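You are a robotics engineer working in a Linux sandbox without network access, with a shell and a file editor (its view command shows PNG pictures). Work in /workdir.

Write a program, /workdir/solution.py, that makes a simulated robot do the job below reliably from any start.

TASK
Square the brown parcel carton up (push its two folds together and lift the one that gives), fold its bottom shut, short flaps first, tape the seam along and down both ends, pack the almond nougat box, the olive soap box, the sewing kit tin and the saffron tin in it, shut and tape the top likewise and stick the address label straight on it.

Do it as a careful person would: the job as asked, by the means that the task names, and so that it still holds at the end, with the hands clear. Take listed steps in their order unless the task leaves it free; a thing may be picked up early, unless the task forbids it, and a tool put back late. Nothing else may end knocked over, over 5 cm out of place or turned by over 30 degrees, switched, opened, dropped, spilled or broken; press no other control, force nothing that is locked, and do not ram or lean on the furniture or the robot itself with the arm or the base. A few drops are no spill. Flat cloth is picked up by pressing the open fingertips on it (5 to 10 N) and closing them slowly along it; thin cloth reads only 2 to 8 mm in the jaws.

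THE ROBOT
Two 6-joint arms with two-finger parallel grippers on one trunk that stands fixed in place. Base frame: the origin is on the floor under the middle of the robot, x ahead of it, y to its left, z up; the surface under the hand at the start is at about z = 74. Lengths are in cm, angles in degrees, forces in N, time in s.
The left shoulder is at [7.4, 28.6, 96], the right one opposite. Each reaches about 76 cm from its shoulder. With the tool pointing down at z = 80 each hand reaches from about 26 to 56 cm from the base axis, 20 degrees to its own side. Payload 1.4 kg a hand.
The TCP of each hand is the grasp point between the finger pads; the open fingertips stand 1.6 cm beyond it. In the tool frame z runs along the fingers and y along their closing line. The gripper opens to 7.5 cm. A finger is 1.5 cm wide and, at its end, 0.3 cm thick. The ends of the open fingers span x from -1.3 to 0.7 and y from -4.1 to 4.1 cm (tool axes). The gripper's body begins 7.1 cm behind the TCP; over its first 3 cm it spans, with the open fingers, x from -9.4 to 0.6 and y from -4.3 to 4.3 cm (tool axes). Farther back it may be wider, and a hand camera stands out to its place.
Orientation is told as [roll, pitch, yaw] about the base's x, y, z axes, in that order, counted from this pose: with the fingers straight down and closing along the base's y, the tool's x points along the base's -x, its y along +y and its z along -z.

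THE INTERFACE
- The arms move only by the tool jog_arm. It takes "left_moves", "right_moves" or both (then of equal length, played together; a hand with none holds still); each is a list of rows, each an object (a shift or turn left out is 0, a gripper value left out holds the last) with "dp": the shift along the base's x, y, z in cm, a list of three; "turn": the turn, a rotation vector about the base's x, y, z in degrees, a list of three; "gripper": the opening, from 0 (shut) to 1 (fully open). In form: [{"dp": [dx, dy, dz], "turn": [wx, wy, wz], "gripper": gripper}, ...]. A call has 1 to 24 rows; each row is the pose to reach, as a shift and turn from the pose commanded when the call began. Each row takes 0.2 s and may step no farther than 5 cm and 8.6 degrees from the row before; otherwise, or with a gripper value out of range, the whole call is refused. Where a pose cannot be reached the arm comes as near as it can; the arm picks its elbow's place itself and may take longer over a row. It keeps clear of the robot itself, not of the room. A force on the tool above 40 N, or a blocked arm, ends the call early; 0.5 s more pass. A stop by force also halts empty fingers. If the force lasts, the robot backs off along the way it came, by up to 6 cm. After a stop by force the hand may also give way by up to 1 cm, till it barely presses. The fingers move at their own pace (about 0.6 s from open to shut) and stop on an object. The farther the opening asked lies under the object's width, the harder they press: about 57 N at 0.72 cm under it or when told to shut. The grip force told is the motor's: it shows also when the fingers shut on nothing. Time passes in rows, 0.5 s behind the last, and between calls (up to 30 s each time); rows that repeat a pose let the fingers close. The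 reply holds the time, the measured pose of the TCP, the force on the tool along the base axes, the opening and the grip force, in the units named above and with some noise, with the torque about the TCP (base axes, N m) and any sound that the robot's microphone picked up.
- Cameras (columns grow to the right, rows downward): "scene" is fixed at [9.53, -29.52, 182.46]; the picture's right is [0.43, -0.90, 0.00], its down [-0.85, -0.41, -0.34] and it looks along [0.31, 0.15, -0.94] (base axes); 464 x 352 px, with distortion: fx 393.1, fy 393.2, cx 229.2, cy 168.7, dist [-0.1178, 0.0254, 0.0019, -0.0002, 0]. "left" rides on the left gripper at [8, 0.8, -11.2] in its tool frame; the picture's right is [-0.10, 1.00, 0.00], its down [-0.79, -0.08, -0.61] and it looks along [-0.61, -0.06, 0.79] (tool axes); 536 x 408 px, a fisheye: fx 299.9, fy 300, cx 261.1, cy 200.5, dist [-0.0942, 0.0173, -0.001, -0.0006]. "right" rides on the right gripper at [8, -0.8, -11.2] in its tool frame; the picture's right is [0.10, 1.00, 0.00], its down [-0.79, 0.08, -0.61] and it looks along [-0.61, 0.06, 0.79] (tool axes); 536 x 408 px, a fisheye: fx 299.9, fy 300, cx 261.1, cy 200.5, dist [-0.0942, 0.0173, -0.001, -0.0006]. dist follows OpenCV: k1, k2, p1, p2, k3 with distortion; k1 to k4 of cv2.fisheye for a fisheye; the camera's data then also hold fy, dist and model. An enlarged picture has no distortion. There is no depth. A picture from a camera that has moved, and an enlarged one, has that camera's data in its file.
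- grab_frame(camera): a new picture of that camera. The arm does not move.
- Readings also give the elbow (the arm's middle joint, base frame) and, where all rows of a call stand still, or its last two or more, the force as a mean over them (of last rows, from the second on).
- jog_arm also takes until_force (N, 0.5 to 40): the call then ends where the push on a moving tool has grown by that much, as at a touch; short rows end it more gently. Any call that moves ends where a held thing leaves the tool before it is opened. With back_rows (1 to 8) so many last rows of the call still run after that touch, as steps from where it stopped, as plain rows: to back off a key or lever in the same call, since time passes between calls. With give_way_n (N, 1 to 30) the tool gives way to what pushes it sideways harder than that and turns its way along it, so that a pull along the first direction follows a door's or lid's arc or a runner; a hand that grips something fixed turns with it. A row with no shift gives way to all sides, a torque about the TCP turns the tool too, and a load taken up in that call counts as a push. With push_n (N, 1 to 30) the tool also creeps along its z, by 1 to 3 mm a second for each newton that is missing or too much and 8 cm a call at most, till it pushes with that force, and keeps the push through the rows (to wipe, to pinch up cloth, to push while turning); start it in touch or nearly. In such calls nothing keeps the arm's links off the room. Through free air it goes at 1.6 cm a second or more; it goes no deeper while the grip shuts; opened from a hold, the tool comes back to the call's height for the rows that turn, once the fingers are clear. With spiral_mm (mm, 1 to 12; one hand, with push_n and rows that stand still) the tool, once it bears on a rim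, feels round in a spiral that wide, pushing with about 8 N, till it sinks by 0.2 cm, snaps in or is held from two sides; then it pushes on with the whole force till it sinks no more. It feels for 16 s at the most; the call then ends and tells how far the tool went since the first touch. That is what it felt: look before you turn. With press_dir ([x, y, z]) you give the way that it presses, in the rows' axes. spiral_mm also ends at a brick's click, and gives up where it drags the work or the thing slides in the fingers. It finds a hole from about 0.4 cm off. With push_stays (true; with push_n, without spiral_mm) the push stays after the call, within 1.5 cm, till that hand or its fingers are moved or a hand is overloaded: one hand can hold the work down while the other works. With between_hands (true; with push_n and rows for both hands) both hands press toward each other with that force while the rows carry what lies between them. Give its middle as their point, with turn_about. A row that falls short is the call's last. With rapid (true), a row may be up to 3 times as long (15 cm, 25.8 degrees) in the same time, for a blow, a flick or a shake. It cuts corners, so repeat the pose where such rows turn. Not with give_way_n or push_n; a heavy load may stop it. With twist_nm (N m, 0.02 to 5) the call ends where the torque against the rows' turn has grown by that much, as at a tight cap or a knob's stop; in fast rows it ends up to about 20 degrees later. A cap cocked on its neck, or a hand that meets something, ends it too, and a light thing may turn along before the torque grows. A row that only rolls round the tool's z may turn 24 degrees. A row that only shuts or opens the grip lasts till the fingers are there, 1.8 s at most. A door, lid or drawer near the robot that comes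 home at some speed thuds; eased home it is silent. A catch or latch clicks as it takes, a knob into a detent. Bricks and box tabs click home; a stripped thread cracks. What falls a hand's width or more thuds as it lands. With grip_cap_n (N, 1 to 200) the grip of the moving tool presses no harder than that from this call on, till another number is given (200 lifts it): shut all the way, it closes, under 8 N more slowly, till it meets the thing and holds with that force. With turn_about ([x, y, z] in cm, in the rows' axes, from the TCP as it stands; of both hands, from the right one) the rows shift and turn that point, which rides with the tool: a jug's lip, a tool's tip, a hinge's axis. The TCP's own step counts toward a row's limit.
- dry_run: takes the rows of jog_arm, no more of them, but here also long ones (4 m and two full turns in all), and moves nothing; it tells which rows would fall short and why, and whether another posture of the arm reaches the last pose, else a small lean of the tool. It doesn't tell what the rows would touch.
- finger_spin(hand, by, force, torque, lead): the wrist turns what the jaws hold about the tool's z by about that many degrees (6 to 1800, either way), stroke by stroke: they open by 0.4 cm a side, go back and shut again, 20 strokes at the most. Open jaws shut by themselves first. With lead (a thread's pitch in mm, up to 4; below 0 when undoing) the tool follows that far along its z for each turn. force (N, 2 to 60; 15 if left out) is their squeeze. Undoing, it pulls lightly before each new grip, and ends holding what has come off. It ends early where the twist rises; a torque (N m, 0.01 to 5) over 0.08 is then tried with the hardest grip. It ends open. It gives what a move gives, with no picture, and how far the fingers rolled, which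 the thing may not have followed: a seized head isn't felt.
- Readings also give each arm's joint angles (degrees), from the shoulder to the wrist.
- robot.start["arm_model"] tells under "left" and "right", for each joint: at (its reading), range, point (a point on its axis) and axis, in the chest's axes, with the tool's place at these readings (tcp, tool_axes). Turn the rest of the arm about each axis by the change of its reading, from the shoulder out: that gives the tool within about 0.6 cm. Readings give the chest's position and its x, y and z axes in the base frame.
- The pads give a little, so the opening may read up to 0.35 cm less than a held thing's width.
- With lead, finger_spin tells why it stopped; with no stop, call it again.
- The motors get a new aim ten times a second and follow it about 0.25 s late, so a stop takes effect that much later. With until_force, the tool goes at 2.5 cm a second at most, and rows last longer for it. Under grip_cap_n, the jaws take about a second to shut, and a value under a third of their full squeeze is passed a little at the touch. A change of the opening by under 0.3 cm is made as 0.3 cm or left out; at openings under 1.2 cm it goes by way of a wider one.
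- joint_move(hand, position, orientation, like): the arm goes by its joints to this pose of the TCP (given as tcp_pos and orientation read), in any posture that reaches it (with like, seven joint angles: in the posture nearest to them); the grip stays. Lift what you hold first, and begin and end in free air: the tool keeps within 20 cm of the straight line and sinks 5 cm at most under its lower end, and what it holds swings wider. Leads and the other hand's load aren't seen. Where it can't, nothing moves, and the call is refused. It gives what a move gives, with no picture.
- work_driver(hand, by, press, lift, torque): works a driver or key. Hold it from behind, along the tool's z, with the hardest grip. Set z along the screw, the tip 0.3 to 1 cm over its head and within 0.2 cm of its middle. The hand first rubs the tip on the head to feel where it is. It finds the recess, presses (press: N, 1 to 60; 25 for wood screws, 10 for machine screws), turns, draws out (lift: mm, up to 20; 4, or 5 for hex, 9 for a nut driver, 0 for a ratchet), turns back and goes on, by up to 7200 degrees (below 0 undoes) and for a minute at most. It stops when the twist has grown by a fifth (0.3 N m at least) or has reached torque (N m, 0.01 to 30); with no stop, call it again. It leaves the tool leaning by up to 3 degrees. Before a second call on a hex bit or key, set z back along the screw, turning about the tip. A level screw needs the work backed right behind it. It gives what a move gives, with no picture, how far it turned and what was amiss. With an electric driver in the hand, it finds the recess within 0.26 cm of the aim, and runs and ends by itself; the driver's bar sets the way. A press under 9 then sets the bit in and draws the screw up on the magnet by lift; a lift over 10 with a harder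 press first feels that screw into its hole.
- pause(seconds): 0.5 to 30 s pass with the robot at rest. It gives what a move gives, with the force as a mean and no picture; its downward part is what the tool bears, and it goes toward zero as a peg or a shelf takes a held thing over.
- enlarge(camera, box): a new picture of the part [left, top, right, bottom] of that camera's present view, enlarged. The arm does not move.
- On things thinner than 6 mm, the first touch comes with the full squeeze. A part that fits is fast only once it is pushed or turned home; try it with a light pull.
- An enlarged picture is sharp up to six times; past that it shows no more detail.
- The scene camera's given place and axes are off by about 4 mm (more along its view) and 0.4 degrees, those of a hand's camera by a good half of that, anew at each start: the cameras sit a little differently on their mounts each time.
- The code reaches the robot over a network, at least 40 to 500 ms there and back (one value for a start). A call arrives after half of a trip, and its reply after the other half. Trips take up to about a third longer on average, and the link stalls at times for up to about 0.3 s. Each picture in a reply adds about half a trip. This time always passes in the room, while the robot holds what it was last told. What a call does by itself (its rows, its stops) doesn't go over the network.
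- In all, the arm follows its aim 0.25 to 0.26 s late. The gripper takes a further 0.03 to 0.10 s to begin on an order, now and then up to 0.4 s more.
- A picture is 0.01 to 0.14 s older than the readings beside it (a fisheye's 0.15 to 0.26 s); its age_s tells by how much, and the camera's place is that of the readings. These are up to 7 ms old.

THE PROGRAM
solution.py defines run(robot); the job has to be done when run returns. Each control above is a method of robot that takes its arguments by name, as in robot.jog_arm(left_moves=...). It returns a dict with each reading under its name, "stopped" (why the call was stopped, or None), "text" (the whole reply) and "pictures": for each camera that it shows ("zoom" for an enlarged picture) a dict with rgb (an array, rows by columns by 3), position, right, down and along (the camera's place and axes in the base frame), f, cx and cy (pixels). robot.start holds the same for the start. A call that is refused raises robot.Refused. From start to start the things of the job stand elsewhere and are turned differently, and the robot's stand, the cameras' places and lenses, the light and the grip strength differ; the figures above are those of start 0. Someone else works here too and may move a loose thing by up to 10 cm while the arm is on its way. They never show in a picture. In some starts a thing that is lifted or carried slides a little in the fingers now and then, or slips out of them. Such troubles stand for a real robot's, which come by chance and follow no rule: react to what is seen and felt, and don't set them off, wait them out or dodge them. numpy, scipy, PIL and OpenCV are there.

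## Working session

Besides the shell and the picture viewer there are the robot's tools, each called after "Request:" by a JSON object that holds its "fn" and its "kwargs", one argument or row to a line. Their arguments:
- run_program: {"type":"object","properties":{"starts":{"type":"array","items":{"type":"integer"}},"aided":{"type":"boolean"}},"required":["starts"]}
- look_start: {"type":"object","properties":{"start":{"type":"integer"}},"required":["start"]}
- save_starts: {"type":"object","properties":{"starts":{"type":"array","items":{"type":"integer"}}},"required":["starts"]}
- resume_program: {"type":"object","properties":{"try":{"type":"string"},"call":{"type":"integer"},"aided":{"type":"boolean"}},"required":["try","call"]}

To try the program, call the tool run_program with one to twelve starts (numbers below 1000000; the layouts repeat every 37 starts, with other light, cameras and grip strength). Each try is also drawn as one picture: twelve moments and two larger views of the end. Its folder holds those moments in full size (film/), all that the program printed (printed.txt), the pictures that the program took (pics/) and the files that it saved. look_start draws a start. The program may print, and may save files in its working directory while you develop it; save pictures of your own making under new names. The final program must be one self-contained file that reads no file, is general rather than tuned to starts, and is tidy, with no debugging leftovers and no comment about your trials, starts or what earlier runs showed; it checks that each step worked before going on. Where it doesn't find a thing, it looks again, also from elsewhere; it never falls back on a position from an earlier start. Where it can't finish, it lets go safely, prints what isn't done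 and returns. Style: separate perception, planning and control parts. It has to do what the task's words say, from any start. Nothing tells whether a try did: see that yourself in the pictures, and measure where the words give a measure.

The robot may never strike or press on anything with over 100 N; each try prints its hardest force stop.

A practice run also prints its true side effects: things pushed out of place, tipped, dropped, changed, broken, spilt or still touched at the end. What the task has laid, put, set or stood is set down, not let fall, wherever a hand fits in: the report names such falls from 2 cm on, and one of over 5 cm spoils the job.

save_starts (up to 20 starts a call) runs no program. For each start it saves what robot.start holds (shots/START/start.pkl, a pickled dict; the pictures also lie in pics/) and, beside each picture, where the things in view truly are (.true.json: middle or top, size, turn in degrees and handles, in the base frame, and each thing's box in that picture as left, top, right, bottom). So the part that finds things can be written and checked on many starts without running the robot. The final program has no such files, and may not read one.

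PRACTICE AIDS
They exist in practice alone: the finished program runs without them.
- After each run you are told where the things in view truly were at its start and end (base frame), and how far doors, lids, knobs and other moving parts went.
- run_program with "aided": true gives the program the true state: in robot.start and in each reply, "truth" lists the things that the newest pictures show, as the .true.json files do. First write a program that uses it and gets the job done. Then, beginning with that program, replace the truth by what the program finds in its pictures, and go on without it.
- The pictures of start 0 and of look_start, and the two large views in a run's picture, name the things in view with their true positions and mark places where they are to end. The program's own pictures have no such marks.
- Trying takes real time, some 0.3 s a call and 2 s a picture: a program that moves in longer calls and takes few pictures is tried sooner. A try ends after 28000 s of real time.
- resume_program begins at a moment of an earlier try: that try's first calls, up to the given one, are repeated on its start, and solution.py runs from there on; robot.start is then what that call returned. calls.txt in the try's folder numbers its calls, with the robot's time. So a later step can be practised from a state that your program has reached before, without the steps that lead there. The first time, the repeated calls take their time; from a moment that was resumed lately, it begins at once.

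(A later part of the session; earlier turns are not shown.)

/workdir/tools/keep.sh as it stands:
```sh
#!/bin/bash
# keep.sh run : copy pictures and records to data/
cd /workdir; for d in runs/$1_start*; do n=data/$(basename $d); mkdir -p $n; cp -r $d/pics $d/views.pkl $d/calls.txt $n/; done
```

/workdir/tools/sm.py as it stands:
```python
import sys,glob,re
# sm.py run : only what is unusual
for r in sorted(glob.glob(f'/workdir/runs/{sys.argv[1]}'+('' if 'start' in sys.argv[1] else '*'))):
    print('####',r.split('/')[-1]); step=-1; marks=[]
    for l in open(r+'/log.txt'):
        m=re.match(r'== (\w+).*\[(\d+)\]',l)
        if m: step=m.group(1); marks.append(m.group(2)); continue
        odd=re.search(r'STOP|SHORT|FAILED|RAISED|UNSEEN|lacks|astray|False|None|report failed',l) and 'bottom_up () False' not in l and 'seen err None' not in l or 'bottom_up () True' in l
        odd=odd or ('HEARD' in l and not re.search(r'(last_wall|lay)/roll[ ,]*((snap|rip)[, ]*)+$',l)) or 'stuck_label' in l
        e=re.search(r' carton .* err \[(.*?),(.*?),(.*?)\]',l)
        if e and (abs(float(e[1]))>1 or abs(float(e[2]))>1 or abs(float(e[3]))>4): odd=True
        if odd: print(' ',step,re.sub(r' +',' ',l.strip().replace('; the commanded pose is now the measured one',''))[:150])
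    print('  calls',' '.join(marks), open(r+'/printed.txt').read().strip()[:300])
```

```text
truly, at the start (base frame, cm): brown parcel carton middle [46.0, 4.5, 74.2], turned -90.0 degrees; almond nougat box middle [60.4, -43.7, 75.3], turned -1.0 degrees; brown parcel carton inside top [41.5, 4.5, 82.8], turned -90.0 degrees; olive soap box middle [39.0, -31.2, 75.7], turned -88.0 degrees; sewing kit tin middle [51.2, -30.5, 75.2], turned -71.0 degrees; saffron tin middle [36.4, -46.7, 75.2], turned -98.0 degrees; address label middle [50.5, 42.5, 81.5], turned -90.0 degrees; drawer front panel middle [38.3, -70.0, 77.6], turned -90.0 degrees; softener insert middle [42.5, -53.6, 75.9], turned -87.0 degrees; label feeder middle [53.1, 42.5, 77.7], turned -90.0 degrees; liquid detergent gate middle [55.0, -54.0, 76.8], turned -85.0 degrees; red tape gun middle [49.4, 26.5, 76.9], turned 0.0 degrees; soap drawer body middle [54.6, -70.0, 76.4], turned -90.0 degrees; bleach insert middle [41.5, -85.9, 75.9], turned -94.0 degrees; brown parcel carton left bottom flap middle [37.0, 8.0, 74.9], turned to 0.0 degrees (shut 90.0, open 0.0); brown parcel carton left wall middle [46.0, 8.0, 74.9], turned to 2.0 degrees (shut 90.0, open 0.0)
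truly, at the end (base frame, cm): brown parcel carton middle [33.4, 7.1, 92.2], turned -128.0 degrees; almond nougat box middle [60.4, -43.7, 75.3], turned -1.0 degrees; brown parcel carton inside top [37.8, 3.8, 84.2], turned -128.0 degrees; olive soap box middle [39.0, -31.2, 75.7], turned -88.0 degrees; sewing kit tin middle [51.2, -30.5, 75.2], turned -71.0 degrees; saffron tin middle [36.4, -46.7, 75.2], turned -98.0 degrees; address label middle [50.5, 42.5, 81.5], turned -90.0 degrees; brown parcel carton front top flap middle [26.1, 12.8, 90.7], turned to 4.7 degrees (shut 90.0, open 0.0); brown parcel carton front bottom flap middle [37.8, 3.7, 88.6], turned to 90.2 degrees (shut 90.0, open 0.0); brown parcel carton right top flap middle [19.8, 2.4, 82.2], turned to 0.6 degrees (shut 90.0, open 0.0); brown parcel carton left top flap middle [34.7, 21.5, 82.7], turned to 1.4 degrees (shut 90.0, open 0.0); brown parcel carton right wall middle [26.8, -3.1, 83.4], turned to 89.0 degrees (shut 90.0, open 0.0); brown parcel carton right bottom flap middle [32.5, -2.2, 83.9], turned to 99.3 degrees (shut 90.0, open 0.0); brown parcel carton left wall middle [41.8, 16.0, 83.8], turned to 89.0 degrees (shut 90.0, open 0.0); brown parcel carton left bottom flap middle [42.8, 9.8, 84.4], turned to 90.0 degrees (shut 90.0, open 0.0); brown parcel carton back top flap middle [27.8, 11.6, 74.2], turned to 5.9 degrees (shut 90.0, open 0.0)
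truly, parts that move: brown parcel carton left bottom flap turns from 90 (shut) to 0 (open) degrees: 0 at the start, -0.3 to 144.8 on the way, 90 at the end; brown parcel carton left wall turns from 90 (shut) to 0 (open) degrees: 2 at the start, 2 to 135 on the way, 89 at the end; brown parcel carton front bottom flap turns from 90 (shut) to 0 (open) degrees: 0 at the start, -1.5 to 90.4 on the way, 90.2 at the end; brown parcel carton back bottom flap turns from 90 (shut) to 0 (open) degrees: 0 at the start, -4 to 90.6 on the way, 90.2 at the end; brown parcel carton right bottom flap turns from 90 (shut) to 0 (open) degrees: -0 at the start, -0.7 to 168.2 on the way, 99.3 at the end; brown parcel carton back wall turns from 90 (shut) to 0 (open) degrees: 178 at the start, 45 to 178 on the way, 91.6 at the end; brown parcel carton right wall turns from 90 (shut) to 0 (open) degrees: 2 at the start, 2 to 135 on the way, 89 at the end; brown parcel carton back top flap turns from 90 (shut) to 0 (open) degrees: 0 at the start, 0 to 5.9 on the way, 5.9 at the end
FAILED turn the carton over Failure('an arm cannot get to where it is needed')

start 14: the program ran to its end; ended at 1580 s after 520 calls; force stops 0; side effects: none; picture: runs/149_start14/film.png
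truly, at the start (base frame, cm): almond nougat box middle [31.1, -30.5, 75.3], turned -79.0 degrees; brown parcel carton inside top [33.8, 15.4, 82.8], turned -94.0 degrees; olive soap box middle [28.4, -18.6, 75.7], turned -62.0 degrees; sewing kit tin middle [43.5, -23.0, 75.2], turned -175.0 degrees; saffron tin middle [55.2, -34.4, 75.2], turned -93.0 degrees; address label middle [44.2, 52.5, 81.5], turned -76.0 degrees; brown parcel carton left bottom flap middle [29.5, 19.2, 74.9], turned to 0.0 degrees (shut 90.0, open 0.0); brown parcel carton front bottom flap middle [28.9, 15.8, 74.2], turned to 0.0 degrees (shut 90.0, open 0.0); brown parcel carton left wall middle [38.5, 18.6, 74.9], turned to 2.0 degrees (shut 90.0, open 0.0); brown parcel carton back wall middle [37.0, -1.9, 75.2], turned to 178.0 degrees (shut 90.0, open 0.0); brown parcel carton right bottom flap middle [27.8, -4.7, 74.5], turned to -0.0 degrees (shut 90.0, open 0.0); brown parcel carton back bottom flap middle [27.7, -1.2, 75.2], turned to 0.0 degrees (shut 90.0, open 0.0); brown parcel carton left top flap middle [47.5, 17.9, 74.9], turned to 0.0 degrees (shut 90.0, open 0.0); brown parcel carton back top flap middle [46.4, -2.5, 75.2], turned to 0.0 degrees (shut 90.0, open 0.0); brown parcel carton front top flap middle [47.6, 14.4, 74.2], turned to 0.0 degrees (shut 90.0, open 0.0); softener insert middle [37.5, -43.6, 75.9], turned -87.0 degrees
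truly, at the end (base frame, cm): brown parcel carton middle [48.2, 7.5, 79.2], turned -85.0 degrees; address label middle [35.2, 6.1, 84.5], turned -175.0 degrees; drawer front panel middle [33.3, -60.0, 77.6], turned -90.0 degrees; softener insert middle [37.5, -43.6, 75.9], turned -87.0 degrees; brown parcel carton left top flap middle [38.9, 14.5, 83.9], turned to 89.9 degrees (shut 90.0, open 0.0); brown parcel carton left wall middle [38.4, 18.8, 79.2], turned to 89.7 degrees (shut 90.0, open 0.0); red tape gun middle [44.8, 36.7, 76.9], turned 0.0 degrees; label feeder middle [46.7, 53.1, 77.7], turned -76.0 degrees; brown parcel carton back top flap middle [35.3, 6.2, 84.3], turned to 90.0 degrees (shut 90.0, open 0.0); liquid detergent gate middle [50.0, -44.0, 76.8], turned -85.0 degrees; bleach insert middle [36.5, -75.9, 75.9], turned -94.0 degrees; brown parcel carton back wall middle [31.0, 5.8, 79.2], turned to 90.3 degrees (shut 90.0, open 0.0)
truly, parts that move: brown parcel carton left bottom flap turns from 90 (shut) to 0 (open) degrees: 0 at the start, -0.2 to 148.7 on the way, 89.7 at the end; brown parcel carton front bottom flap turns from 90 (shut) to 0 (open) degrees: 0 at the start, 0 to 90.5 on the way, 90 at the end; brown parcel carton left wall turns from 90 (shut) to 0 (open) degrees: 2 at the start, 2 to 135 on the way, 89.7 at the end; brown parcel carton back wall turns from 90 (shut) to 0 (open) degrees: 178 at the start, 45 to 178 on the way, 90.3 at the end; brown parcel carton right bottom flap turns from 90 (shut) to 0 (open) degrees: -0 at the start, -0.6 to 163.4 on the way, 89.7 at the end; brown parcel carton back bottom flap turns from 90 (shut) to 0 (open) degrees: 0 at the start, -4 to 90.7 on the way, 90 at the end; brown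 parcel carton left top flap turns from 90 (shut) to 0 (open) degrees: 0 at the start, 0 to 111.9 on the way, 89.9 at the end; brown parcel carton back top flap turns from 90 (shut) to 0 (open) degrees: 0 at the start, -0.3 to 90.3 on the way, 90 at the end
Taping broke off: the tape gun has left the seam

start 18: the program ran to its end; ended at 1686 s after 537 calls; force stops 0; side effects: none; picture: runs/149_start18/film.png
truly, at the start (base frame, cm): almond nougat box middle [30.0, -35.0, 75.3], turned -88.0 degrees; brown parcel carton inside top [31.5, 9.5, 82.8], turned -90.0 degrees; olive soap box middle [35.4, -26.9, 75.7], turned 72.0 degrees; sewing kit tin middle [54.3, -27.3, 75.2], turned -151.0 degrees; saffron tin middle [44.1, -38.3, 75.2], turned 39.0 degrees; address label middle [40.5, 47.5, 81.5], turned -90.0 degrees; brown parcel carton left bottom flap middle [27.0, 13.0, 74.9], turned to 0.0 degrees (shut 90.0, open 0.0); brown parcel carton left wall middle [36.0, 13.0, 74.9], turned to 2.0 degrees (shut 90.0, open 0.0); brown parcel carton front bottom flap middle [26.6, 9.5, 74.2], turned to 0.0 degrees (shut 90.0, open 0.0); brown parcel carton left top flap middle [45.0, 13.0, 74.9], turned to 0.0 degrees (shut 90.0, open 0.0); brown parcel carton front top flap middle [45.4, 9.5, 74.2], turned to 0.0 degrees (shut 90.0, open 0.0); brown parcel carton back wall middle [36.0, -7.5, 75.2], turned to 178.0 degrees (shut 90.0, open 0.0); brown parcel carton right bottom flap middle [27.0, -11.0, 74.5], turned to -0.0 degrees (shut 90.0, open 0.0); brown parcel carton back top flap middle [45.4, -7.5, 75.2], turned to 0.0 degrees (shut 90.0, open 0.0); brown parcel carton back bottom flap middle [26.6, -7.5, 75.2], turned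 to 0.0 degrees (shut 90.0, open 0.0); red tape gun middle [39.4, 31.5, 76.9], turned 0.0 degrees
truly, at the end (base frame, cm): brown parcel carton middle [49.8, 7.9, 79.2], turned -88.0 degrees; address label middle [36.9, 6.6, 84.5], turned -179.0 degrees; drawer front panel middle [28.3, -65.0, 77.6], turned -90.0 degrees; softener insert middle [32.5, -48.6, 75.9], turned -87.0 degrees; red tape gun middle [39.4, 31.8, 76.9], turned -1.0 degrees; label feeder middle [43.1, 47.5, 77.7], turned -90.0 degrees; brown parcel carton left top flap middle [41.0, 15.2, 83.9], turned to 89.9 degrees (shut 90.0, open 0.0); brown parcel carton left wall middle [40.7, 19.5, 79.2], turned to 87.8 degrees (shut 90.0, open 0.0); liquid detergent gate middle [45.0, -49.0, 76.8], turned -85.0 degrees; brown parcel carton back top flap middle [36.7, 6.8, 84.3], turned to 90.2 degrees (shut 90.0, open 0.0); soap drawer body middle [44.6, -65.0, 76.4], turned -90.0 degrees; brown parcel carton back wall middle [32.4, 6.7, 79.2], turned to 92.2 degrees (shut 90.0, open 0.0)
truly, parts that move: brown parcel carton left bottom flap turns from 90 (shut) to 0 (open) degrees: 0 at the start, -0.1 to 147.1 on the way, 89.7 at the end; brown parcel carton left wall turns from 90 (shut) to 0 (open) degrees: 2 at the start, 2 to 135 on the way, 87.8 at the end; brown parcel carton front bottom flap turns from 90 (shut) to 0 (open) degrees: 0 at the start, -1.4 to 90.3 on the way, 90 at the end; brown parcel carton left top flap turns from 90 (shut) to 0 (open) degrees: 0 at the start, 0 to 112 on the way, 89.9 at the end; brown parcel carton front top flap turns from 90 (shut) to 0 (open) degrees: 0 at the start, -1.4 to 90.3 on the way, 90.2 at the end; brown parcel carton back wall turns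 from 90 (shut) to 0 (open) degrees: 178 at the start, 45 to 178 on the way, 92.2 at the end; brown parcel carton right bottom flap turns from 90 (shut) to 0 (open) degrees: -0 at the start, -1.2 to 161.5 on the way, 89.7 at the end; brown parcel carton back top flap turns from 90 (shut) to 0 (open) degrees: 0 at the start, 0 to 90.3 on the way, 90.2 at the end

start 19: the program ran to its end; ended at 1254 s after 453 calls; force stops 0; side effects: none; picture: runs/149_start19/film.png
truly, at the start (base frame, cm): almond nougat box middle [27.3, -37.5, 75.3], turned 31.0 degrees; brown parcel carton inside top [33.0, 9.1, 82.8], turned -92.0 degrees; olive soap box middle [31.7, -24.3, 75.7], turned 166.0 degrees; sewing kit tin middle [56.1, -33.9, 75.2], turned -158.0 degrees; saffron tin middle [44.3, -34.0, 75.2], turned -137.0 degrees; address label middle [50.7, 47.4, 81.5], turned -81.0 degrees; brown parcel carton left bottom flap middle [28.6, 12.8, 74.9], turned to 0.0 degrees (shut 90.0, open 0.0); brown parcel carton left wall middle [37.6, 12.4, 74.9], turned to 2.0 degrees (shut 90.0, open 0.0); brown parcel carton front bottom flap middle [28.1, 9.3, 74.2], turned to 0.0 degrees (shut 90.0, open 0.0); brown parcel carton back wall middle [36.8, -8.0, 75.2], turned to 178.0 degrees (shut 90.0, open 0.0); brown parcel carton back bottom flap middle [27.4, -7.7, 75.2], turned to 0.0 degrees (shut 90.0, open 0.0); brown parcel carton left top flap middle [46.6, 12.1, 74.9], turned to 0.0 degrees (shut 90.0, open 0.0); brown parcel carton back top flap middle [46.1, -8.4, 75.2], turned to 0.0 degrees (shut 90.0, open 0.0); brown parcel carton front top flap middle [46.8, 8.6, 74.2], turned to 0.0 degrees (shut 90.0, open 0.0); red tape gun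 middle [39.7, 30.9, 76.9], turned 4.0 degrees; softener insert middle [32.5, -48.6, 75.9], turned -87.0 degrees
truly, at the end (base frame, cm): brown parcel carton middle [49.3, 5.7, 79.2], turned -90.0 degrees; address label middle [36.4, 5.4, 84.5], turned 180.0 degrees; brown parcel carton left top flap middle [40.7, 13.3, 83.9], turned to 89.9 degrees (shut 90.0, open 0.0); drawer front panel middle [28.3, -65.0, 77.6], turned -90.0 degrees; softener insert middle [32.5, -48.6, 75.9], turned -87.0 degrees; brown parcel carton left wall middle [40.5, 17.6, 79.2], turned to 88.4 degrees (shut 90.0, open 0.0); brown parcel carton back top flap middle [36.2, 5.2, 84.3], turned to 90.2 degrees (shut 90.0, open 0.0); red tape gun middle [39.8, 31.3, 76.9], turned 4.0 degrees; brown parcel carton back wall middle [31.9, 5.2, 79.2], turned to 91.6 degrees (shut 90.0, open 0.0); brown parcel carton front top flap middle [44.9, 5.6, 84.3], turned to 90.2 degrees (shut 90.0, open 0.0); liquid detergent gate middle [45.0, -49.0, 76.8], turned -85.0 degrees; brown parcel carton right top flap middle [40.5, -2.5, 83.2], turned to 100.1 degrees (shut 90.0, open 0.0); soap drawer body middle [44.6, -65.0, 76.4], turned -90.0 degrees
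truly, parts that move: brown parcel carton left bottom flap turns from 90 (shut) to 0 (open) degrees: 0 at the start, -0.1 to 149.7 on the way, 89.7 at the end; brown parcel carton left wall turns from 90 (shut) to 0 (open) degrees: 2 at the start, 2 to 135 on the way, 88.4 at the end; brown parcel carton front bottom flap turns from 90 (shut) to 0 (open) degrees: 0 at the start, -0.5 to 90.3 on the way, 90 at the end; brown parcel carton back wall turns from 90 (shut) to 0 (open) degrees: 178 at the start, 45 to 178 on the way, 91.6 at the end; brown parcel carton back bottom flap turns from 90 (shut) to 0 (open) degrees: 0 at the start, -2.5 to 90.5 on the way, 90 at the end; brown parcel carton left top flap turns from 90 (shut) to 0 (open) degrees: 0 at the start, 0 to 111.9 on the way, 89.9 at the end; brown parcel carton back top flap turns from 90 (shut) to 0 (open) degrees: 0 at the start, -0.9 to 90.3 on the way, 90.2 at the end; brown parcel carton front top flap turns from 90 (shut) to 0 (open) degrees: 0 at the start, -5.9 to 90.3 on the way, 90.2 at the end

start 21: the program ran to its end; ended at 1395 s after 455 calls; force stops 0; side effects: none; picture: runs/149_start21/film.png
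truly, at the start (base frame, cm): almond nougat box middle [48.0, -33.3, 75.3], turned -58.0 degrees; brown parcel carton inside top [31.3, 4.2, 82.8], turned -85.0 degrees; olive soap box middle [34.5, -30.2, 75.7], turned -128.0 degrees; sewing kit tin middle [70.3, -30.6, 75.2], turned 71.0 degrees; saffron tin middle [62.2, -44.7, 75.2], turned 102.0 degrees; address label middle [41.9, 43.1, 81.5], turned -95.0 degrees; brown parcel carton left wall middle [35.4, 8.2, 74.9], turned to 2.0 degrees (shut 90.0, open 0.0); brown parcel carton left bottom flap middle [26.4, 7.3, 74.9], turned to 0.0 degrees (shut 90.0, open 0.0); brown parcel carton front bottom flap middle [26.4, 3.8, 74.2], turned to 0.0 degrees (shut 90.0, open 0.0); brown parcel carton left top flap middle [44.4, 9.0, 74.9], turned to 0.0 degrees (shut 90.0, open 0.0); brown parcel carton front top flap middle [45.1, 5.6, 74.2], turned to 0.0 degrees (shut 90.0, open 0.0); softener insert middle [42.5, -53.6, 75.9], turned -87.0 degrees; drawer front panel middle [38.3, -70.0, 77.6], turned -90.0 degrees; brown parcel carton back wall middle [37.3, -12.2, 75.2], turned to 178.0 degrees (shut 90.0, open 0.0); brown parcel carton back bottom flap middle [28.0, -13.1, 75.2], turned to 0.0 degrees (shut 90.0, open 0.0); red tape gun middle [51.5, 25.7, 76.9], turned 1.0 degrees
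truly, at the end (base frame, cm): brown parcel carton middle [51.1, 3.5, 79.2], turned -89.0 degrees; address label middle [37.6, 2.8, 84.5], turned -179.0 degrees; brown parcel carton left top flap middle [42.4, 10.9, 83.9], turned to 89.9 degrees (shut 90.0, open 0.0); brown parcel carton left wall middle [42.1, 15.2, 79.2], turned to 88.4 degrees (shut 90.0, open 0.0); brown parcel carton back top flap middle [38.1, 2.7, 84.3], turned to 90.2 degrees (shut 90.0, open 0.0); softener insert middle [42.5, -53.6, 75.9], turned -87.0 degrees; label feeder middle [44.5, 42.9, 77.7], turned -95.0 degrees; brown parcel carton back wall middle [33.8, 2.6, 79.2], turned to 91.6 degrees (shut 90.0, open 0.0); drawer front panel middle [38.3, -70.0, 77.6], turned -90.0 degrees; brown parcel carton front top flap middle [46.8, 3.4, 84.3], turned to 90.2 degrees (shut 90.0, open 0.0); red tape gun middle [52.0, 25.7, 76.9], turned 0.0 degrees
truly, parts that move: brown parcel carton left wall turns from 90 (shut) to 0 (open) degrees: 2 at the start, 2 to 135 on the way, 88.4 at the end; brown parcel carton left bottom flap turns from 90 (shut) to 0 (open) degrees: 0 at the start, -0.1 to 147.4 on the way, 89.7 at the end; brown parcel carton front bottom flap turns from 90 (shut) to 0 (open) degrees: 0 at the start, -1.5 to 90.3 on the way, 90 at the end; brown parcel carton left top flap turns from 90 (shut) to 0 (open) degrees: 0 at the start, -0.1 to 112 on the way, 89.9 at the end; brown parcel carton front top flap turns from 90 (shut) to 0 (open) degrees: 0 at the start, -1.6 to 90.3 on the way, 90.2 at the end; brown parcel carton back wall turns from 90 (shut) to 0 (open) degrees: 178 at the start, 45 to 178 on the way, 91.6 at the end; brown parcel carton back bottom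 flap turns from 90 (shut) to 0 (open) degrees: 0 at the start, -2.1 to 90.5 on the way, 90 at the end; brown parcel carton back top flap turns from 90 (shut) to 0 (open) degrees: 0 at the start, -1.1 to 90.3 on the way, 90.2 at the end

start 28: the program ran to its end; ended at 684 s after 236 calls; force stops 0; side effects: none; picture: runs/149_start28/film.png
truly, at the start (base frame, cm): almond nougat box middle [48.8, -41.1, 75.3], turned 76.0 degrees; brown parcel carton inside top [41.5, 2.6, 82.8], turned -87.0 degrees; olive soap box middle [38.5, -30.3, 75.7], turned -84.0 degrees; sewing kit tin middle [56.1, -31.6, 75.2], turned -85.0 degrees; saffron tin middle [64.6, -41.2, 75.2], turned 179.0 degrees; address label middle [56.8, 42.1, 81.5], turned -70.0 degrees; brown parcel carton left bottom flap middle [36.8, 5.8, 74.9], turned to 0.0 degrees (shut 90.0, open 0.0); brown parcel carton front bottom flap middle [36.6, 2.3, 74.2], turned to 0.0 degrees (shut 90.0, open 0.0); drawer front panel middle [43.3, -70.0, 77.6], turned -90.0 degrees; brown parcel carton left wall middle [45.8, 6.4, 74.9], turned to 2.0 degrees (shut 90.0, open 0.0); softener insert middle [47.5, -53.6, 75.9], turned -87.0 degrees; brown parcel carton left top flap middle [54.8, 6.9, 74.9], turned to 0.0 degrees (shut 90.0, open 0.0); brown parcel carton back bottom flap middle [37.6, -14.7, 75.2], turned to 0.0 degrees (shut 90.0, open 0.0); brown parcel carton front top flap middle [55.4, 3.4, 74.2], turned to 0.0 degrees (shut 90.0, open 0.0); liquid detergent gate middle [60.0, -54.0, 76.8], turned -85.0 degrees; brown parcel carton back wall middle [47.0, -14.1, 75.2], turned to 178.0 degrees (shut 90.0, open 0.0)
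truly, at the end (base frame, cm): brown parcel carton middle [38.4, 6.6, 87.6], turned -130.0 degrees; almond nougat box middle [48.8, -41.1, 75.3], turned 76.0 degrees; brown parcel carton inside top [45.1, 1.1, 92.1], turned -130.0 degrees; olive soap box middle [38.5, -30.3, 75.7], turned -84.0 degrees; sewing kit tin middle [56.1, -31.6, 75.2], turned -85.0 degrees; saffron tin middle [64.6, -41.2, 75.2], turned 179.0 degrees; address label middle [56.8, 42.1, 81.5], turned -70.0 degrees; brown parcel carton left wall middle [52.7, 10.2, 87.6], turned to 87.7 degrees (shut 90.0, open 0.0); brown parcel carton left bottom flap middle [49.8, 7.0, 92.2], turned to 91.6 degrees (shut 90.0, open 0.0); brown parcel carton left top flap middle [52.7, 10.2, 78.7], turned to -0.0 degrees (shut 90.0, open 0.0); brown parcel carton front bottom flap middle [41.1, 4.4, 95.3], turned to 53.4 degrees (shut 90.0, open 0.0); red tape gun middle [45.6, 33.0, 76.7], turned -35.0 degrees; brown parcel carton back bottom flap middle [48.7, -2.8, 95.3], turned to 53.4 degrees (shut 90.0, open 0.0); brown parcel carton front top flap middle [38.4, 6.6, 78.3], turned to 0.3 degrees (shut 90.0, open 0.0); brown parcel carton back wall middle [51.3, -5.0, 87.6], turned to 92.3 degrees (shut 90.0, open 0.0); brown parcel carton right bottom flap middle [39.9, -5.3, 91.7], turned to 99.0 degrees (shut 90.0, open 0.0)
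truly, parts that move: brown parcel carton left bottom flap turns from 90 (shut) to 0 (open) degrees: 0 at the start, -0.2 to 151.3 on the way, 91.6 at the end; brown parcel carton front bottom flap turns from 90 (shut) to 0 (open) degrees: 0 at the start, -1.5 to 90.3 on the way, 53.4 at the end; brown parcel carton left wall turns from 90 (shut) to 0 (open) degrees: 2 at the start, 2 to 135 on the way, 87.7 at the end; brown parcel carton left top flap turns from 90 (shut) to 0 (open) degrees: 0 at the start, 0 to 0 on the way, -0 at the end; brown parcel carton back bottom flap turns from 90 (shut) to 0 (open) degrees: 0 at the start, -4.5 to 90.5 on the way, 53.4 at the end; brown parcel carton front top flap turns from 90 (shut) to 0 (open) degrees: 0 at the start, -0.3 to 1.4 on the way, 0.3 at the end; brown parcel carton back wall turns from 90 (shut) to 0 (open) degrees: 178 at the start, 45 to 178 on the way, 92.3 at the end; brown parcel carton right wall turns from 90 (shut) to 0 (open) degrees: 2 at the start, 2 to 135 on the way, 87.7 at the end
Taping broke off: the tape gun has left the seam
FAILED tape the bottom Failure('the gun is nowhere to be seen')

start 68: the program ran to its end; ended at 1435 s after 456 calls; force stops 0; side effects: none; picture: runs/149_start68/film.png
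truly, at the start (base frame, cm): brown parcel carton middle [54.2, -7.8, 74.2], turned -104.0 degrees; almond nougat box middle [37.5, -51.5, 75.3], turned 94.0 degrees; brown parcel carton inside top [49.9, -6.8, 82.8], turned -104.0 degrees; olive soap box middle [42.0, -40.9, 75.7], turned -154.0 degrees; sewing kit tin middle [53.0, -41.0, 75.2], turned -92.0 degrees; saffron tin middle [63.6, -48.2, 75.2], turned -65.0 degrees; address label middle [41.2, 34.2, 81.5], turned -112.0 degrees; label feeder middle [43.6, 33.2, 77.7], turned -112.0 degrees; softener insert middle [42.5, -63.6, 75.9], turned -87.0 degrees; drawer front panel middle [38.3, -80.0, 77.6], turned -90.0 degrees; red tape gun middle [52.3, 16.0, 76.9], turned 6.0 degrees; liquid detergent gate middle [55.0, -64.0, 76.8], turned -85.0 degrees; soap drawer body middle [54.6, -80.0, 76.4], turned -90.0 degrees; bleach insert middle [41.5, -95.9, 75.9], turned -94.0 degrees
truly, at the end (base frame, cm): brown parcel carton middle [49.9, -3.8, 79.2], turned -89.0 degrees; address label middle [36.3, -4.0, 84.5], turned -178.0 degrees; label feeder middle [43.6, 33.2, 77.7], turned -112.0 degrees; brown parcel carton left top flap middle [41.2, 3.7, 83.9], turned to 89.9 degrees (shut 90.0, open 0.0); brown parcel carton left wall middle [41.0, 8.0, 79.2], turned to 88.3 degrees (shut 90.0, open 0.0); softener insert middle [42.5, -63.6, 75.9], turned -87.0 degrees; brown parcel carton back top flap middle [36.8, -4.5, 84.3], turned to 90.2 degrees (shut 90.0, open 0.0); red tape gun middle [52.0, 17.6, 76.9], turned 4.0 degrees; brown parcel carton back wall middle [32.5, -4.5, 79.2], turned to 91.7 degrees (shut 90.0, open 0.0)
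truly, parts that move: brown parcel carton front bottom flap turns from 90 (shut) to 0 (open) degrees: 0 at the start, -1 to 90.4 on the way, 90 at the end; brown parcel carton back bottom flap turns from 90 (shut) to 0 (open) degrees: 0 at the start, -3.3 to 90.6 on the way, 90 at the end; brown parcel carton left bottom flap turns from 90 (shut) to 0 (open) degrees: 0 at the start, -0.1 to 156.3 on the way, 89.7 at the end; brown parcel carton right bottom flap turns from 90 (shut) to 0 (open) degrees: -0 at the start, -0.1 to 164.8 on the way, 89.7 at the end; brown parcel carton back wall turns from 90 (shut) to 0 (open) degrees: 178 at the start, 45 to 178 on the way, 91.7 at the end; brown parcel carton left wall turns from 90 (shut) to 0 (open) degrees: 2 at the start, 2 to 135 on the way, 88.3 at the end; brown parcel carton front top flap turns from 90 (shut) to 0 (open) degrees: 0 at the start, -2.9 to 90.3 on the way, 90.2 at the end; brown parcel carton left top flap turns from 90 (shut) to 0 (open) degrees: 0 at the start, -0.1 to 112 on the way, 89.9 at the end

start 20: the program ran to its end; ended at 1326 s after 459 calls; force stops 0; side effects: none; picture: runs/149_start20/film.png
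truly, at the start (base frame, cm): almond nougat box middle [34.0, -38.1, 75.3], turned 50.0 degrees; brown parcel carton inside top [33.5, 9.6, 82.8], turned -89.0 degrees; olive soap box middle [33.3, -24.1, 75.7], turned -172.0 degrees; sewing kit tin middle [48.2, -27.7, 75.2], turned -80.0 degrees; saffron tin middle [54.5, -39.3, 75.2], turned -69.0 degrees; address label middle [53.7, 47.0, 81.5], turned -74.0 degrees; brown parcel carton left bottom flap middle [29.0, 13.1, 74.9], turned to 0.0 degrees (shut 90.0, open 0.0); brown parcel carton front bottom flap middle [28.6, 9.6, 74.2], turned to 0.0 degrees (shut 90.0, open 0.0); brown parcel carton left wall middle [37.9, 13.2, 74.9], turned to 2.0 degrees (shut 90.0, open 0.0); brown parcel carton left top flap middle [46.9, 13.4, 74.9], turned to 0.0 degrees (shut 90.0, open 0.0); brown parcel carton front top flap middle [47.4, 9.8, 74.2], turned to 0.0 degrees (shut 90.0, open 0.0); brown parcel carton back bottom flap middle [28.9, -7.4, 75.2], turned to 0.0 degrees (shut 90.0, open 0.0); brown parcel carton back wall middle [38.3, -7.3, 75.2], turned to 178.0 degrees (shut 90.0, open 0.0); softener insert middle [37.5, -48.6, 75.9], turned -87.0 degrees; brown parcel carton right bottom flap middle [29.3, -10.9, 74.5], turned to -0.0 degrees (shut 90.0, open 0.0); drawer front panel middle [33.3, -65.0, 77.6], turned -90.0 degrees
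truly, at the end (base frame, cm): brown parcel carton middle [47.9, 0.5, 79.2], turned -133.0 degrees; sewing kit tin middle [39.7, 10.5, 78.5], turned -42.0 degrees; saffron tin middle [44.6, 5.0, 79.2], turned -42.0 degrees; address label middle [53.7, 47.0, 81.5], turned -74.0 degrees; brown parcel carton back top flap middle [37.3, 9.5, 86.9], turned to 53.3 degrees (shut 90.0, open 0.0); red tape gun middle [37.0, 28.4, 76.9], turned -22.0 degrees; brown parcel carton back wall middle [34.8, 11.8, 79.2], turned to 92.2 degrees (shut 90.0, open 0.0); brown parcel carton left top flap middle [46.8, 11.8, 84.0], turned to 88.9 degrees (shut 90.0, open 0.0); brown parcel carton right top flap middle [35.8, 0.4, 83.0], turned to 102.8 degrees (shut 90.0, open 0.0); brown parcel carton front top flap middle [45.4, 2.8, 86.9], turned to 53.1 degrees (shut 90.0, open 0.0); brown parcel carton left wall middle [49.7, 15.1, 79.2], turned to 87.8 degrees (shut 90.0, open 0.0); brown parcel carton right wall middle [33.1, -2.8, 79.2], turned to 87.8 degrees (shut 90.0, open 0.0); brown parcel carton left bottom flap middle [46.8, 11.8, 74.5], turned to 89.7 degrees (shut 90.0, open 0.0)
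truly, parts that move: brown parcel carton left bottom flap turns from 90 (shut) to 0 (open) degrees: 0 at the start, 0 to 143.7 on the way, 89.7 at the end; brown parcel carton front bottom flap turns from 90 (shut) to 0 (open) degrees: 0 at the start, -3.9 to 90.4 on the way, 90 at the end; brown parcel carton left wall turns from 90 (shut) to 0 (open) degrees: 2 at the start, 2 to 135 on the way, 87.8 at the end; brown parcel carton left top flap turns from 90 (shut) to 0 (open) degrees: 0 at the start, -0.1 to 112 on the way, 88.9 at the end; brown parcel carton front top flap turns from 90 (shut) to 0 (open) degrees: 0 at the start, -1.4 to 90.3 on the way, 53.1 at the end; brown parcel carton back bottom flap turns from 90 (shut) to 0 (open) degrees: 0 at the start, -4.7 to 90.5 on the way, 90 at the end; brown parcel carton back wall turns from 90 (shut) to 0 (open) degrees: 178 at the start, 45 to 178 on the way, 92.2 at the end; brown parcel carton right bottom flap turns from 90 (shut) to 0 (open) degrees: -0 at the start, -0.1 to 167.2 on the way, 89.7 at the end
FAILED tape the top Failure('the tape does not cover the seam')

start 17: the program ran to its end; ended at 1473 s after 493 calls; force stops 3, the hardest at 40 N; side effects: none; picture: runs/149_start17/film.png
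truly, at the start (base frame, cm): almond nougat box middle [45.5, -45.2, 75.3], turned -98.0 degrees; brown parcel carton inside top [43.3, -5.7, 82.8], turned -79.0 degrees; olive soap box middle [61.1, -38.1, 75.7], turned -139.0 degrees; sewing kit tin middle [69.4, -49.5, 75.2], turned 84.0 degrees; saffron tin middle [69.7, -25.8, 75.2], turned -154.0 degrees; address label middle [61.8, 37.8, 81.5], turned -107.0 degrees; brown parcel carton left bottom flap middle [38.2, -3.1, 74.9], turned to 0.0 degrees (shut 90.0, open 0.0); brown parcel carton front bottom flap middle [38.5, -6.6, 74.2], turned to 0.0 degrees (shut 90.0, open 0.0); brown parcel carton left wall middle [47.0, -1.4, 74.9], turned to 2.0 degrees (shut 90.0, open 0.0); brown parcel carton left top flap middle [55.9, 0.3, 74.9], turned to 0.0 degrees (shut 90.0, open 0.0); brown parcel carton back bottom flap middle [41.7, -23.3, 75.2], turned to 0.0 degrees (shut 90.0, open 0.0); brown parcel carton front top flap middle [56.9, -3.1, 74.2], turned to 0.0 degrees (shut 90.0, open 0.0); brown parcel carton back wall middle [50.9, -21.5, 75.2], turned to 178.0 degrees (shut 90.0, open 0.0); softener insert middle [52.5, -58.6, 75.9], turned -87.0 degrees; red tape gun middle [59.8, 18.6, 76.9], turned -2.0 degrees; drawer front panel middle [48.3, -75.0, 77.6], turned -90.0 degrees
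truly, at the end (base frame, cm): brown parcel carton middle [56.5, -4.6, 79.2], turned -96.0 degrees; address label middle [42.3, -3.4, 84.5], turned 173.0 degrees; brown parcel carton left top flap middle [48.8, 3.8, 83.9], turned to 89.9 degrees (shut 90.0, open 0.0); brown parcel carton left wall middle [49.1, 8.1, 79.2], turned to 87.8 degrees (shut 90.0, open 0.0); brown parcel carton back top flap middle [43.4, -3.8, 84.3], turned to 90.2 degrees (shut 90.0, open 0.0)
truly, parts that move: brown parcel carton left bottom flap turns from 90 (shut) to 0 (open) degrees: 0 at the start, 0 to 156.6 on the way, 89.7 at the end; brown parcel carton front bottom flap turns from 90 (shut) to 0 (open) degrees: 0 at the start, -0.8 to 90.4 on the way, 90 at the end; brown parcel carton left wall turns from 90 (shut) to 0 (open) degrees: 2 at the start, 2 to 135 on the way, 87.8 at the end; brown parcel carton left top flap turns from 90 (shut) to 0 (open) degrees: 0 at the start, 0 to 118.9 on the way, 89.9 at the end; brown parcel carton back bottom flap turns from 90 (shut) to 0 (open) degrees: 0 at the start, -3.7 to 90.4 on the way, 90 at the end; brown parcel carton front top flap turns from 90 (shut) to 0 (open) degrees: 0 at the start, -1.7 to 90.3 on the way, 90.2 at the end; brown parcel carton back wall turns from 90 (shut) to 0 (open) degrees: 178 at the start, 45 to 178 on the way, 92.2 at the end; brown parcel carton back top flap turns from 90 (shut) to 0 (open) degrees: 0 at the start, -0.9 to 90.3 on the way, 90.2 at the end
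```

```bash
cd /workdir; export OMP_NUM_THREADS=1 OPENBLAS_NUM_THREADS=1; tools/keep.sh 149 >/dev/null 2>&1; python3 tools/sm.py 149 | cut -c1-210
```

```text
#### 149_start14
  3 HEARD 182 first_wall/roll snap
  3 [218] seam_covered close=False True
  6 [272] packed False [('nougat', [-4.5, 1.7, -3.4], 0), ('soap', [4.0, 1.9, -3.1], 3)]
  6 [276] astray ('olive soap box',) False
  10 STOP 373 tape_seam/take_gun stopped in row 24 (left hand): the arm was blocked
  10 HEARD 398 return_gun/travel snap
  10 [413] seam_covered close=False False
  10 [418] seam_covered close=True False
  10 [418] taped () False
  10 STOP 426 tape_seam/take_gun stopped in row 24 (left hand): the arm was blocked
  10 HEARD 449 first_wall/roll snap, rip
  10 [482] seam_covered close=False True
  11 [520] stuck_label [-4.5, -0.1, 5.8] -0 true [-4.4, -0.0, 5.1] -0 tilt 0
  calls 1 58 75 152 225 246 259 276 288 299 366 489 520 Taping broke off: the tape gun has left the seam
#### 149_start17
  3 [208] seam_covered close=False True
  7 [261] close_look kit UNSEEN
  7 [265] close_look kit UNSEEN
  7 [267] close_look kit UNSEEN
  8 [279] close_look tin UNSEEN
  8 STOP 280 park/travel stopped in row 3 (right hand): the force on the tool passed its limit at 40 N (the readings are from after the
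  8 STOP 312 pack/pick stopped in row 2 (right hand): the force on the tool passed its limit at 40 N (the readings are from after the
  8 STOP 314 pack/pick stopped in row 3 (right hand): the force on the tool passed its limit at 40 N (the readings are from after the
  8 [321] close_look tin UNSEEN
  10 [454] seam_covered close=False True
  11 [493] stuck_label [-5.7, 0.0, 5.8] -1 true [-5.7, 0.4, 5.1] -1 tilt 0
  calls 1 59 76 152 215 235 246 258 275 329 398 461 493 
#### 149_start18
  3 [209] seam_covered close=False True
  4 STOP 219 lay_down/swing_over stopped in row 17 (right hand): the arm was blocked
  4 [224] bottom_up () True
  4 STOP 228 lay_down/swing_over stopped in row 18 (right hand): the arm was blocked
  6 [265] close_look soap UNSEEN
  6 STOP 267 pack stopped in row 6 (right hand): the held thing left the tool
  6 [269] astray ('olive soap box',) True
  6 [273] close_look soap UNSEEN
  6 [282] packed False [('nougat', [-4.3, 1.8, -3.4], 0), ('soap', [3.8, 1.5, -3.1], 3)]
  6 [286] astray ('olive soap box',) False
  10 [434] seam_covered close=False False
  10 [439] seam_covered close=True False
  10 [439] taped () False
  10 [497] seam_covered close=False True
  11 [537] stuck_label [-4.3, -0.4, 5.8] -1 true [-4.0, -0.6, 5.1] -1 tilt 0
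  calls 1 60 77 154 216 248 260 286 298 309 378 505 537 
#### 149_start19
  3 [208] seam_covered close=False True
  10 HEARD 379 first_wall/roll rip, snap, rip
  10 [415] seam_covered close=False True
  11 [453] stuck_label [-4.2, 0.0, 5.8] -1 true [-3.9, 0.1, 5.1] -0 tilt 0
  calls 1 58 75 150 215 235 248 261 275 287 357 422 453 
#### 149_start2
  3 [212] seam_covered close=False True
  10 HEARD 383 first_wall/roll rip, snap, rip
  10 [416] seam_covered close=False True
  11 [456] stuck_label [-4.2, -0.1, 5.8] -3 true [-3.8, -0.2, 5.1] -2 tilt 0
  calls 1 60 77 157 219 239 252 265 276 288 361 423 456 
#### 149_start20
  2 [91] carton fold_bottom [44.5, 8.1, -46.4, 90.0] moved [2.5, 3.1, -0.5] err [1.8, 2.3, 0.4] corner 92/89.2 tilt 90 dz -0.0 {'near': 0, 'left': 0, 'rig
  2 [118] carton fold_bottom [43.3, 6.2, -47.9, 90.0] moved [0.0, -0.2, -0.8] err [-0.0, 0.0, 4.2] corner 80/82.2 tilt 90 dz -0.0 {'near': 0, 'left': 0, '
  2 [138] carton fold_bottom [41.2, 5.5, -50.1, 90.0] moved [-1.2, -0.8, 1.0] err [-1.3, -0.8, 1.0] corner 93/87.7 tilt 90 dz -0.1 {'near': -2, 'left': 92
  3 [217] seam_covered close=False True
  4 [232] carton turn_over [45.2, 6.9, -24.4, 0.0] moved [-0.7, -0.7, -0.2] err [-1.1, -0.5, -0.7] corner 90/87.7 tilt 0 dz -0.0 {'far': 1, 'left': 0, 'ri
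  9 [306] carton fold_top [40.4, 6.8, -44.2, 90.0] moved [-0.8, -1.2, -1.2] err [-1.1, -0.7, -0.6] corner 90/87.7 tilt 90 dz -0.4 {'near': 0, 'left': 0, '
  9 [341] carton fold_top [39.3, 5.4, -45.6, 90.0] moved [-1.6, -1.9, -0.5] err [-1.7, -1.4, -0.6] corner 90/87.8 tilt 90 dz -0.2 {'left': 103, 'far': 25,
  9 SHORT 345 fold_top/twist_in right row 12 (row 12: the arm would meet the robot's body; short by 0.3 cm and 3.0 degrees)
  9 [353] carton fold_top [39.4, 5.6, -43.8, 90.0] moved [0.1, 0.2, 1.8] err [-1.6, -1.3, -0.8] corner 90/87.8 tilt 90 dz -0.3 {'near': 14, 'left': 88, 'r
  9 [359] carton fold_long_flaps [39.3, 5.4, -43.8, 90.0] moved [-0.1, -0.2, 0.0] err [-1.8, -1.5, -0.8] corner 90/87.8 tilt 90 dz -0.3 {'near': 53, 'left
  10 STOP 365 tape_seam/take_gun stopped in row 14 (left hand): the held thing left the tool
  10 STOP 374 tape_seam/take_gun stopped in row 10 (left hand): the held thing left the tool
  10 STOP 385 tape_seam/take_gun stopped in row 7 (left hand): the held thing left the tool
  10 [446] carton taped [42.5, 9.3, -39.3, 90.0] moved [3.2, 3.9, 4.5] err [1.9, 3.0, 1.1] corner 90/87.8 tilt 90 dz -0.3 {'near': 53, 'left': 89, 'far': 5
  10 [446] seam_covered close=False False
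  10 [449] seam_covered close=True False
  10 [449] taped () False
  10 FAILED 459 Failure('the tape does not cover the seam') tape_seam:2643 < run:2962
  calls 1 62 79 162 224 244 256 269 282 294 359 FAILED tape the top Failure('the tape does not cover the seam')
#### 149_start21
  3 [205] seam_covered close=False True
  7 [260] close_look kit UNSEEN
  7 [265] close_look kit UNSEEN
  7 [267] close_look kit UNSEEN
  10 [415] seam_covered close=False True
  11 [455] stuck_label [-5.0, 0.0, 5.8] -2 true [-4.6, 0.0, 5.1] -1 tilt 0
  calls 1 57 74 149 212 232 243 256 275 286 360 422 455 
#### 149_start28
  3 STOP 164 tape_seam/take_gun stopped in row 9 (left hand): the held thing left the tool
  3 [220] seam_covered close=False False
  3 [225] seam_covered close=True False
  3 [225] taped () False
  3 [236] find RAISED
  3 FAILED 236 Failure('the gun is nowhere to be seen') find:1879 < outer:2902 < tape_seam:2639 < run:2962
  calls 1 59 76 157 Taping broke off: the tape gun has left the seam
FAILED tape the bottom Failure('the gun is nowhere to be seen')
#### 149_start3
  3 HEARD 198 return_gun/travel thud
  3 STOP 198 return_gun/travel stopped in row 15 (left hand): the held thing left the tool
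  3 SHORT 208 tape_seam/return_gun left row 9 (row 9: joint 4 at its end (1 is at the shoulder); short by 0.5 cm and 2.0 degrees)
  3 [212] seam_covered close=False True
  3 [229] find RAISED
  3 FAILED 229 Failure('the gun is nowhere to be seen') find:1879 < outer:2902 < tape_seam:2639 < run:2962
  calls 1 61 78 154 FAILED tape the bottom Failure('the gun is nowhere to be seen')
#### 149_start5
  3 [210] seam_covered close=False True
  6 [262] packed False [('nougat', [-4.3, 1.1, -3.4], 0), ('soap', [3.6, 1.2, -3.1], 3)]
  6 [265] astray ('olive soap box',) False
  7 [269] close_look kit UNSEEN
  8 [282] close_look tin UNSEEN
  8 [287] close_look tin UNSEEN
  8 [294] close_look tin UNSEEN
  10 [429] seam_covered close=False True
  11 [467] stuck_label [-4.8, -0.1, 5.8] -1 true [-4.7, -0.1, 5.1] -1 tilt 0
  calls 1 58 75 149 217 237 249 265 277 302 370 436 467 
#### 149_start68
  3 [219] seam_covered close=False True
  8 [284] close_look tin UNSEEN
  9 SHORT 326 park/travel right row 2 (row 2: the arm would meet the other arm; short by 3.8 cm and 4.0 degrees)
  10 [420] seam_covered close=False True
  11 [456] stuck_label [-5.0, 0.1, 5.8] 1 true [-4.9, 0.4, 5.1] 0 tilt 0
  calls 1 58 83 162 224 244 255 268 280 292 359 425 456 
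#### 149_start7
  3 [207] seam_covered close=False True
  4 SHORT 224 carry/travel right row 15 (row 15: the arm would meet the other arm; short by 2.3 cm and 4.0 degrees)
  4 SHORT 225 carry/travel right row 1 (row 1: the arm would meet the other arm; short by 2.1 cm and 2.0 degrees)
  4 SHORT 226 carry/travel right row 1 (row 1: the arm would meet the other arm; short by 2.2 cm and 2.0 degrees)
  4 FAILED 226 Failure('an arm cannot get to where it is needed') travel:1775 < carry:2171 < stand_at:2193 < turn_over:2660 < run:2962
  calls 1 60 77 151 214 FAILED turn the carton over Failure('an arm cannot get to where it is needed')
```

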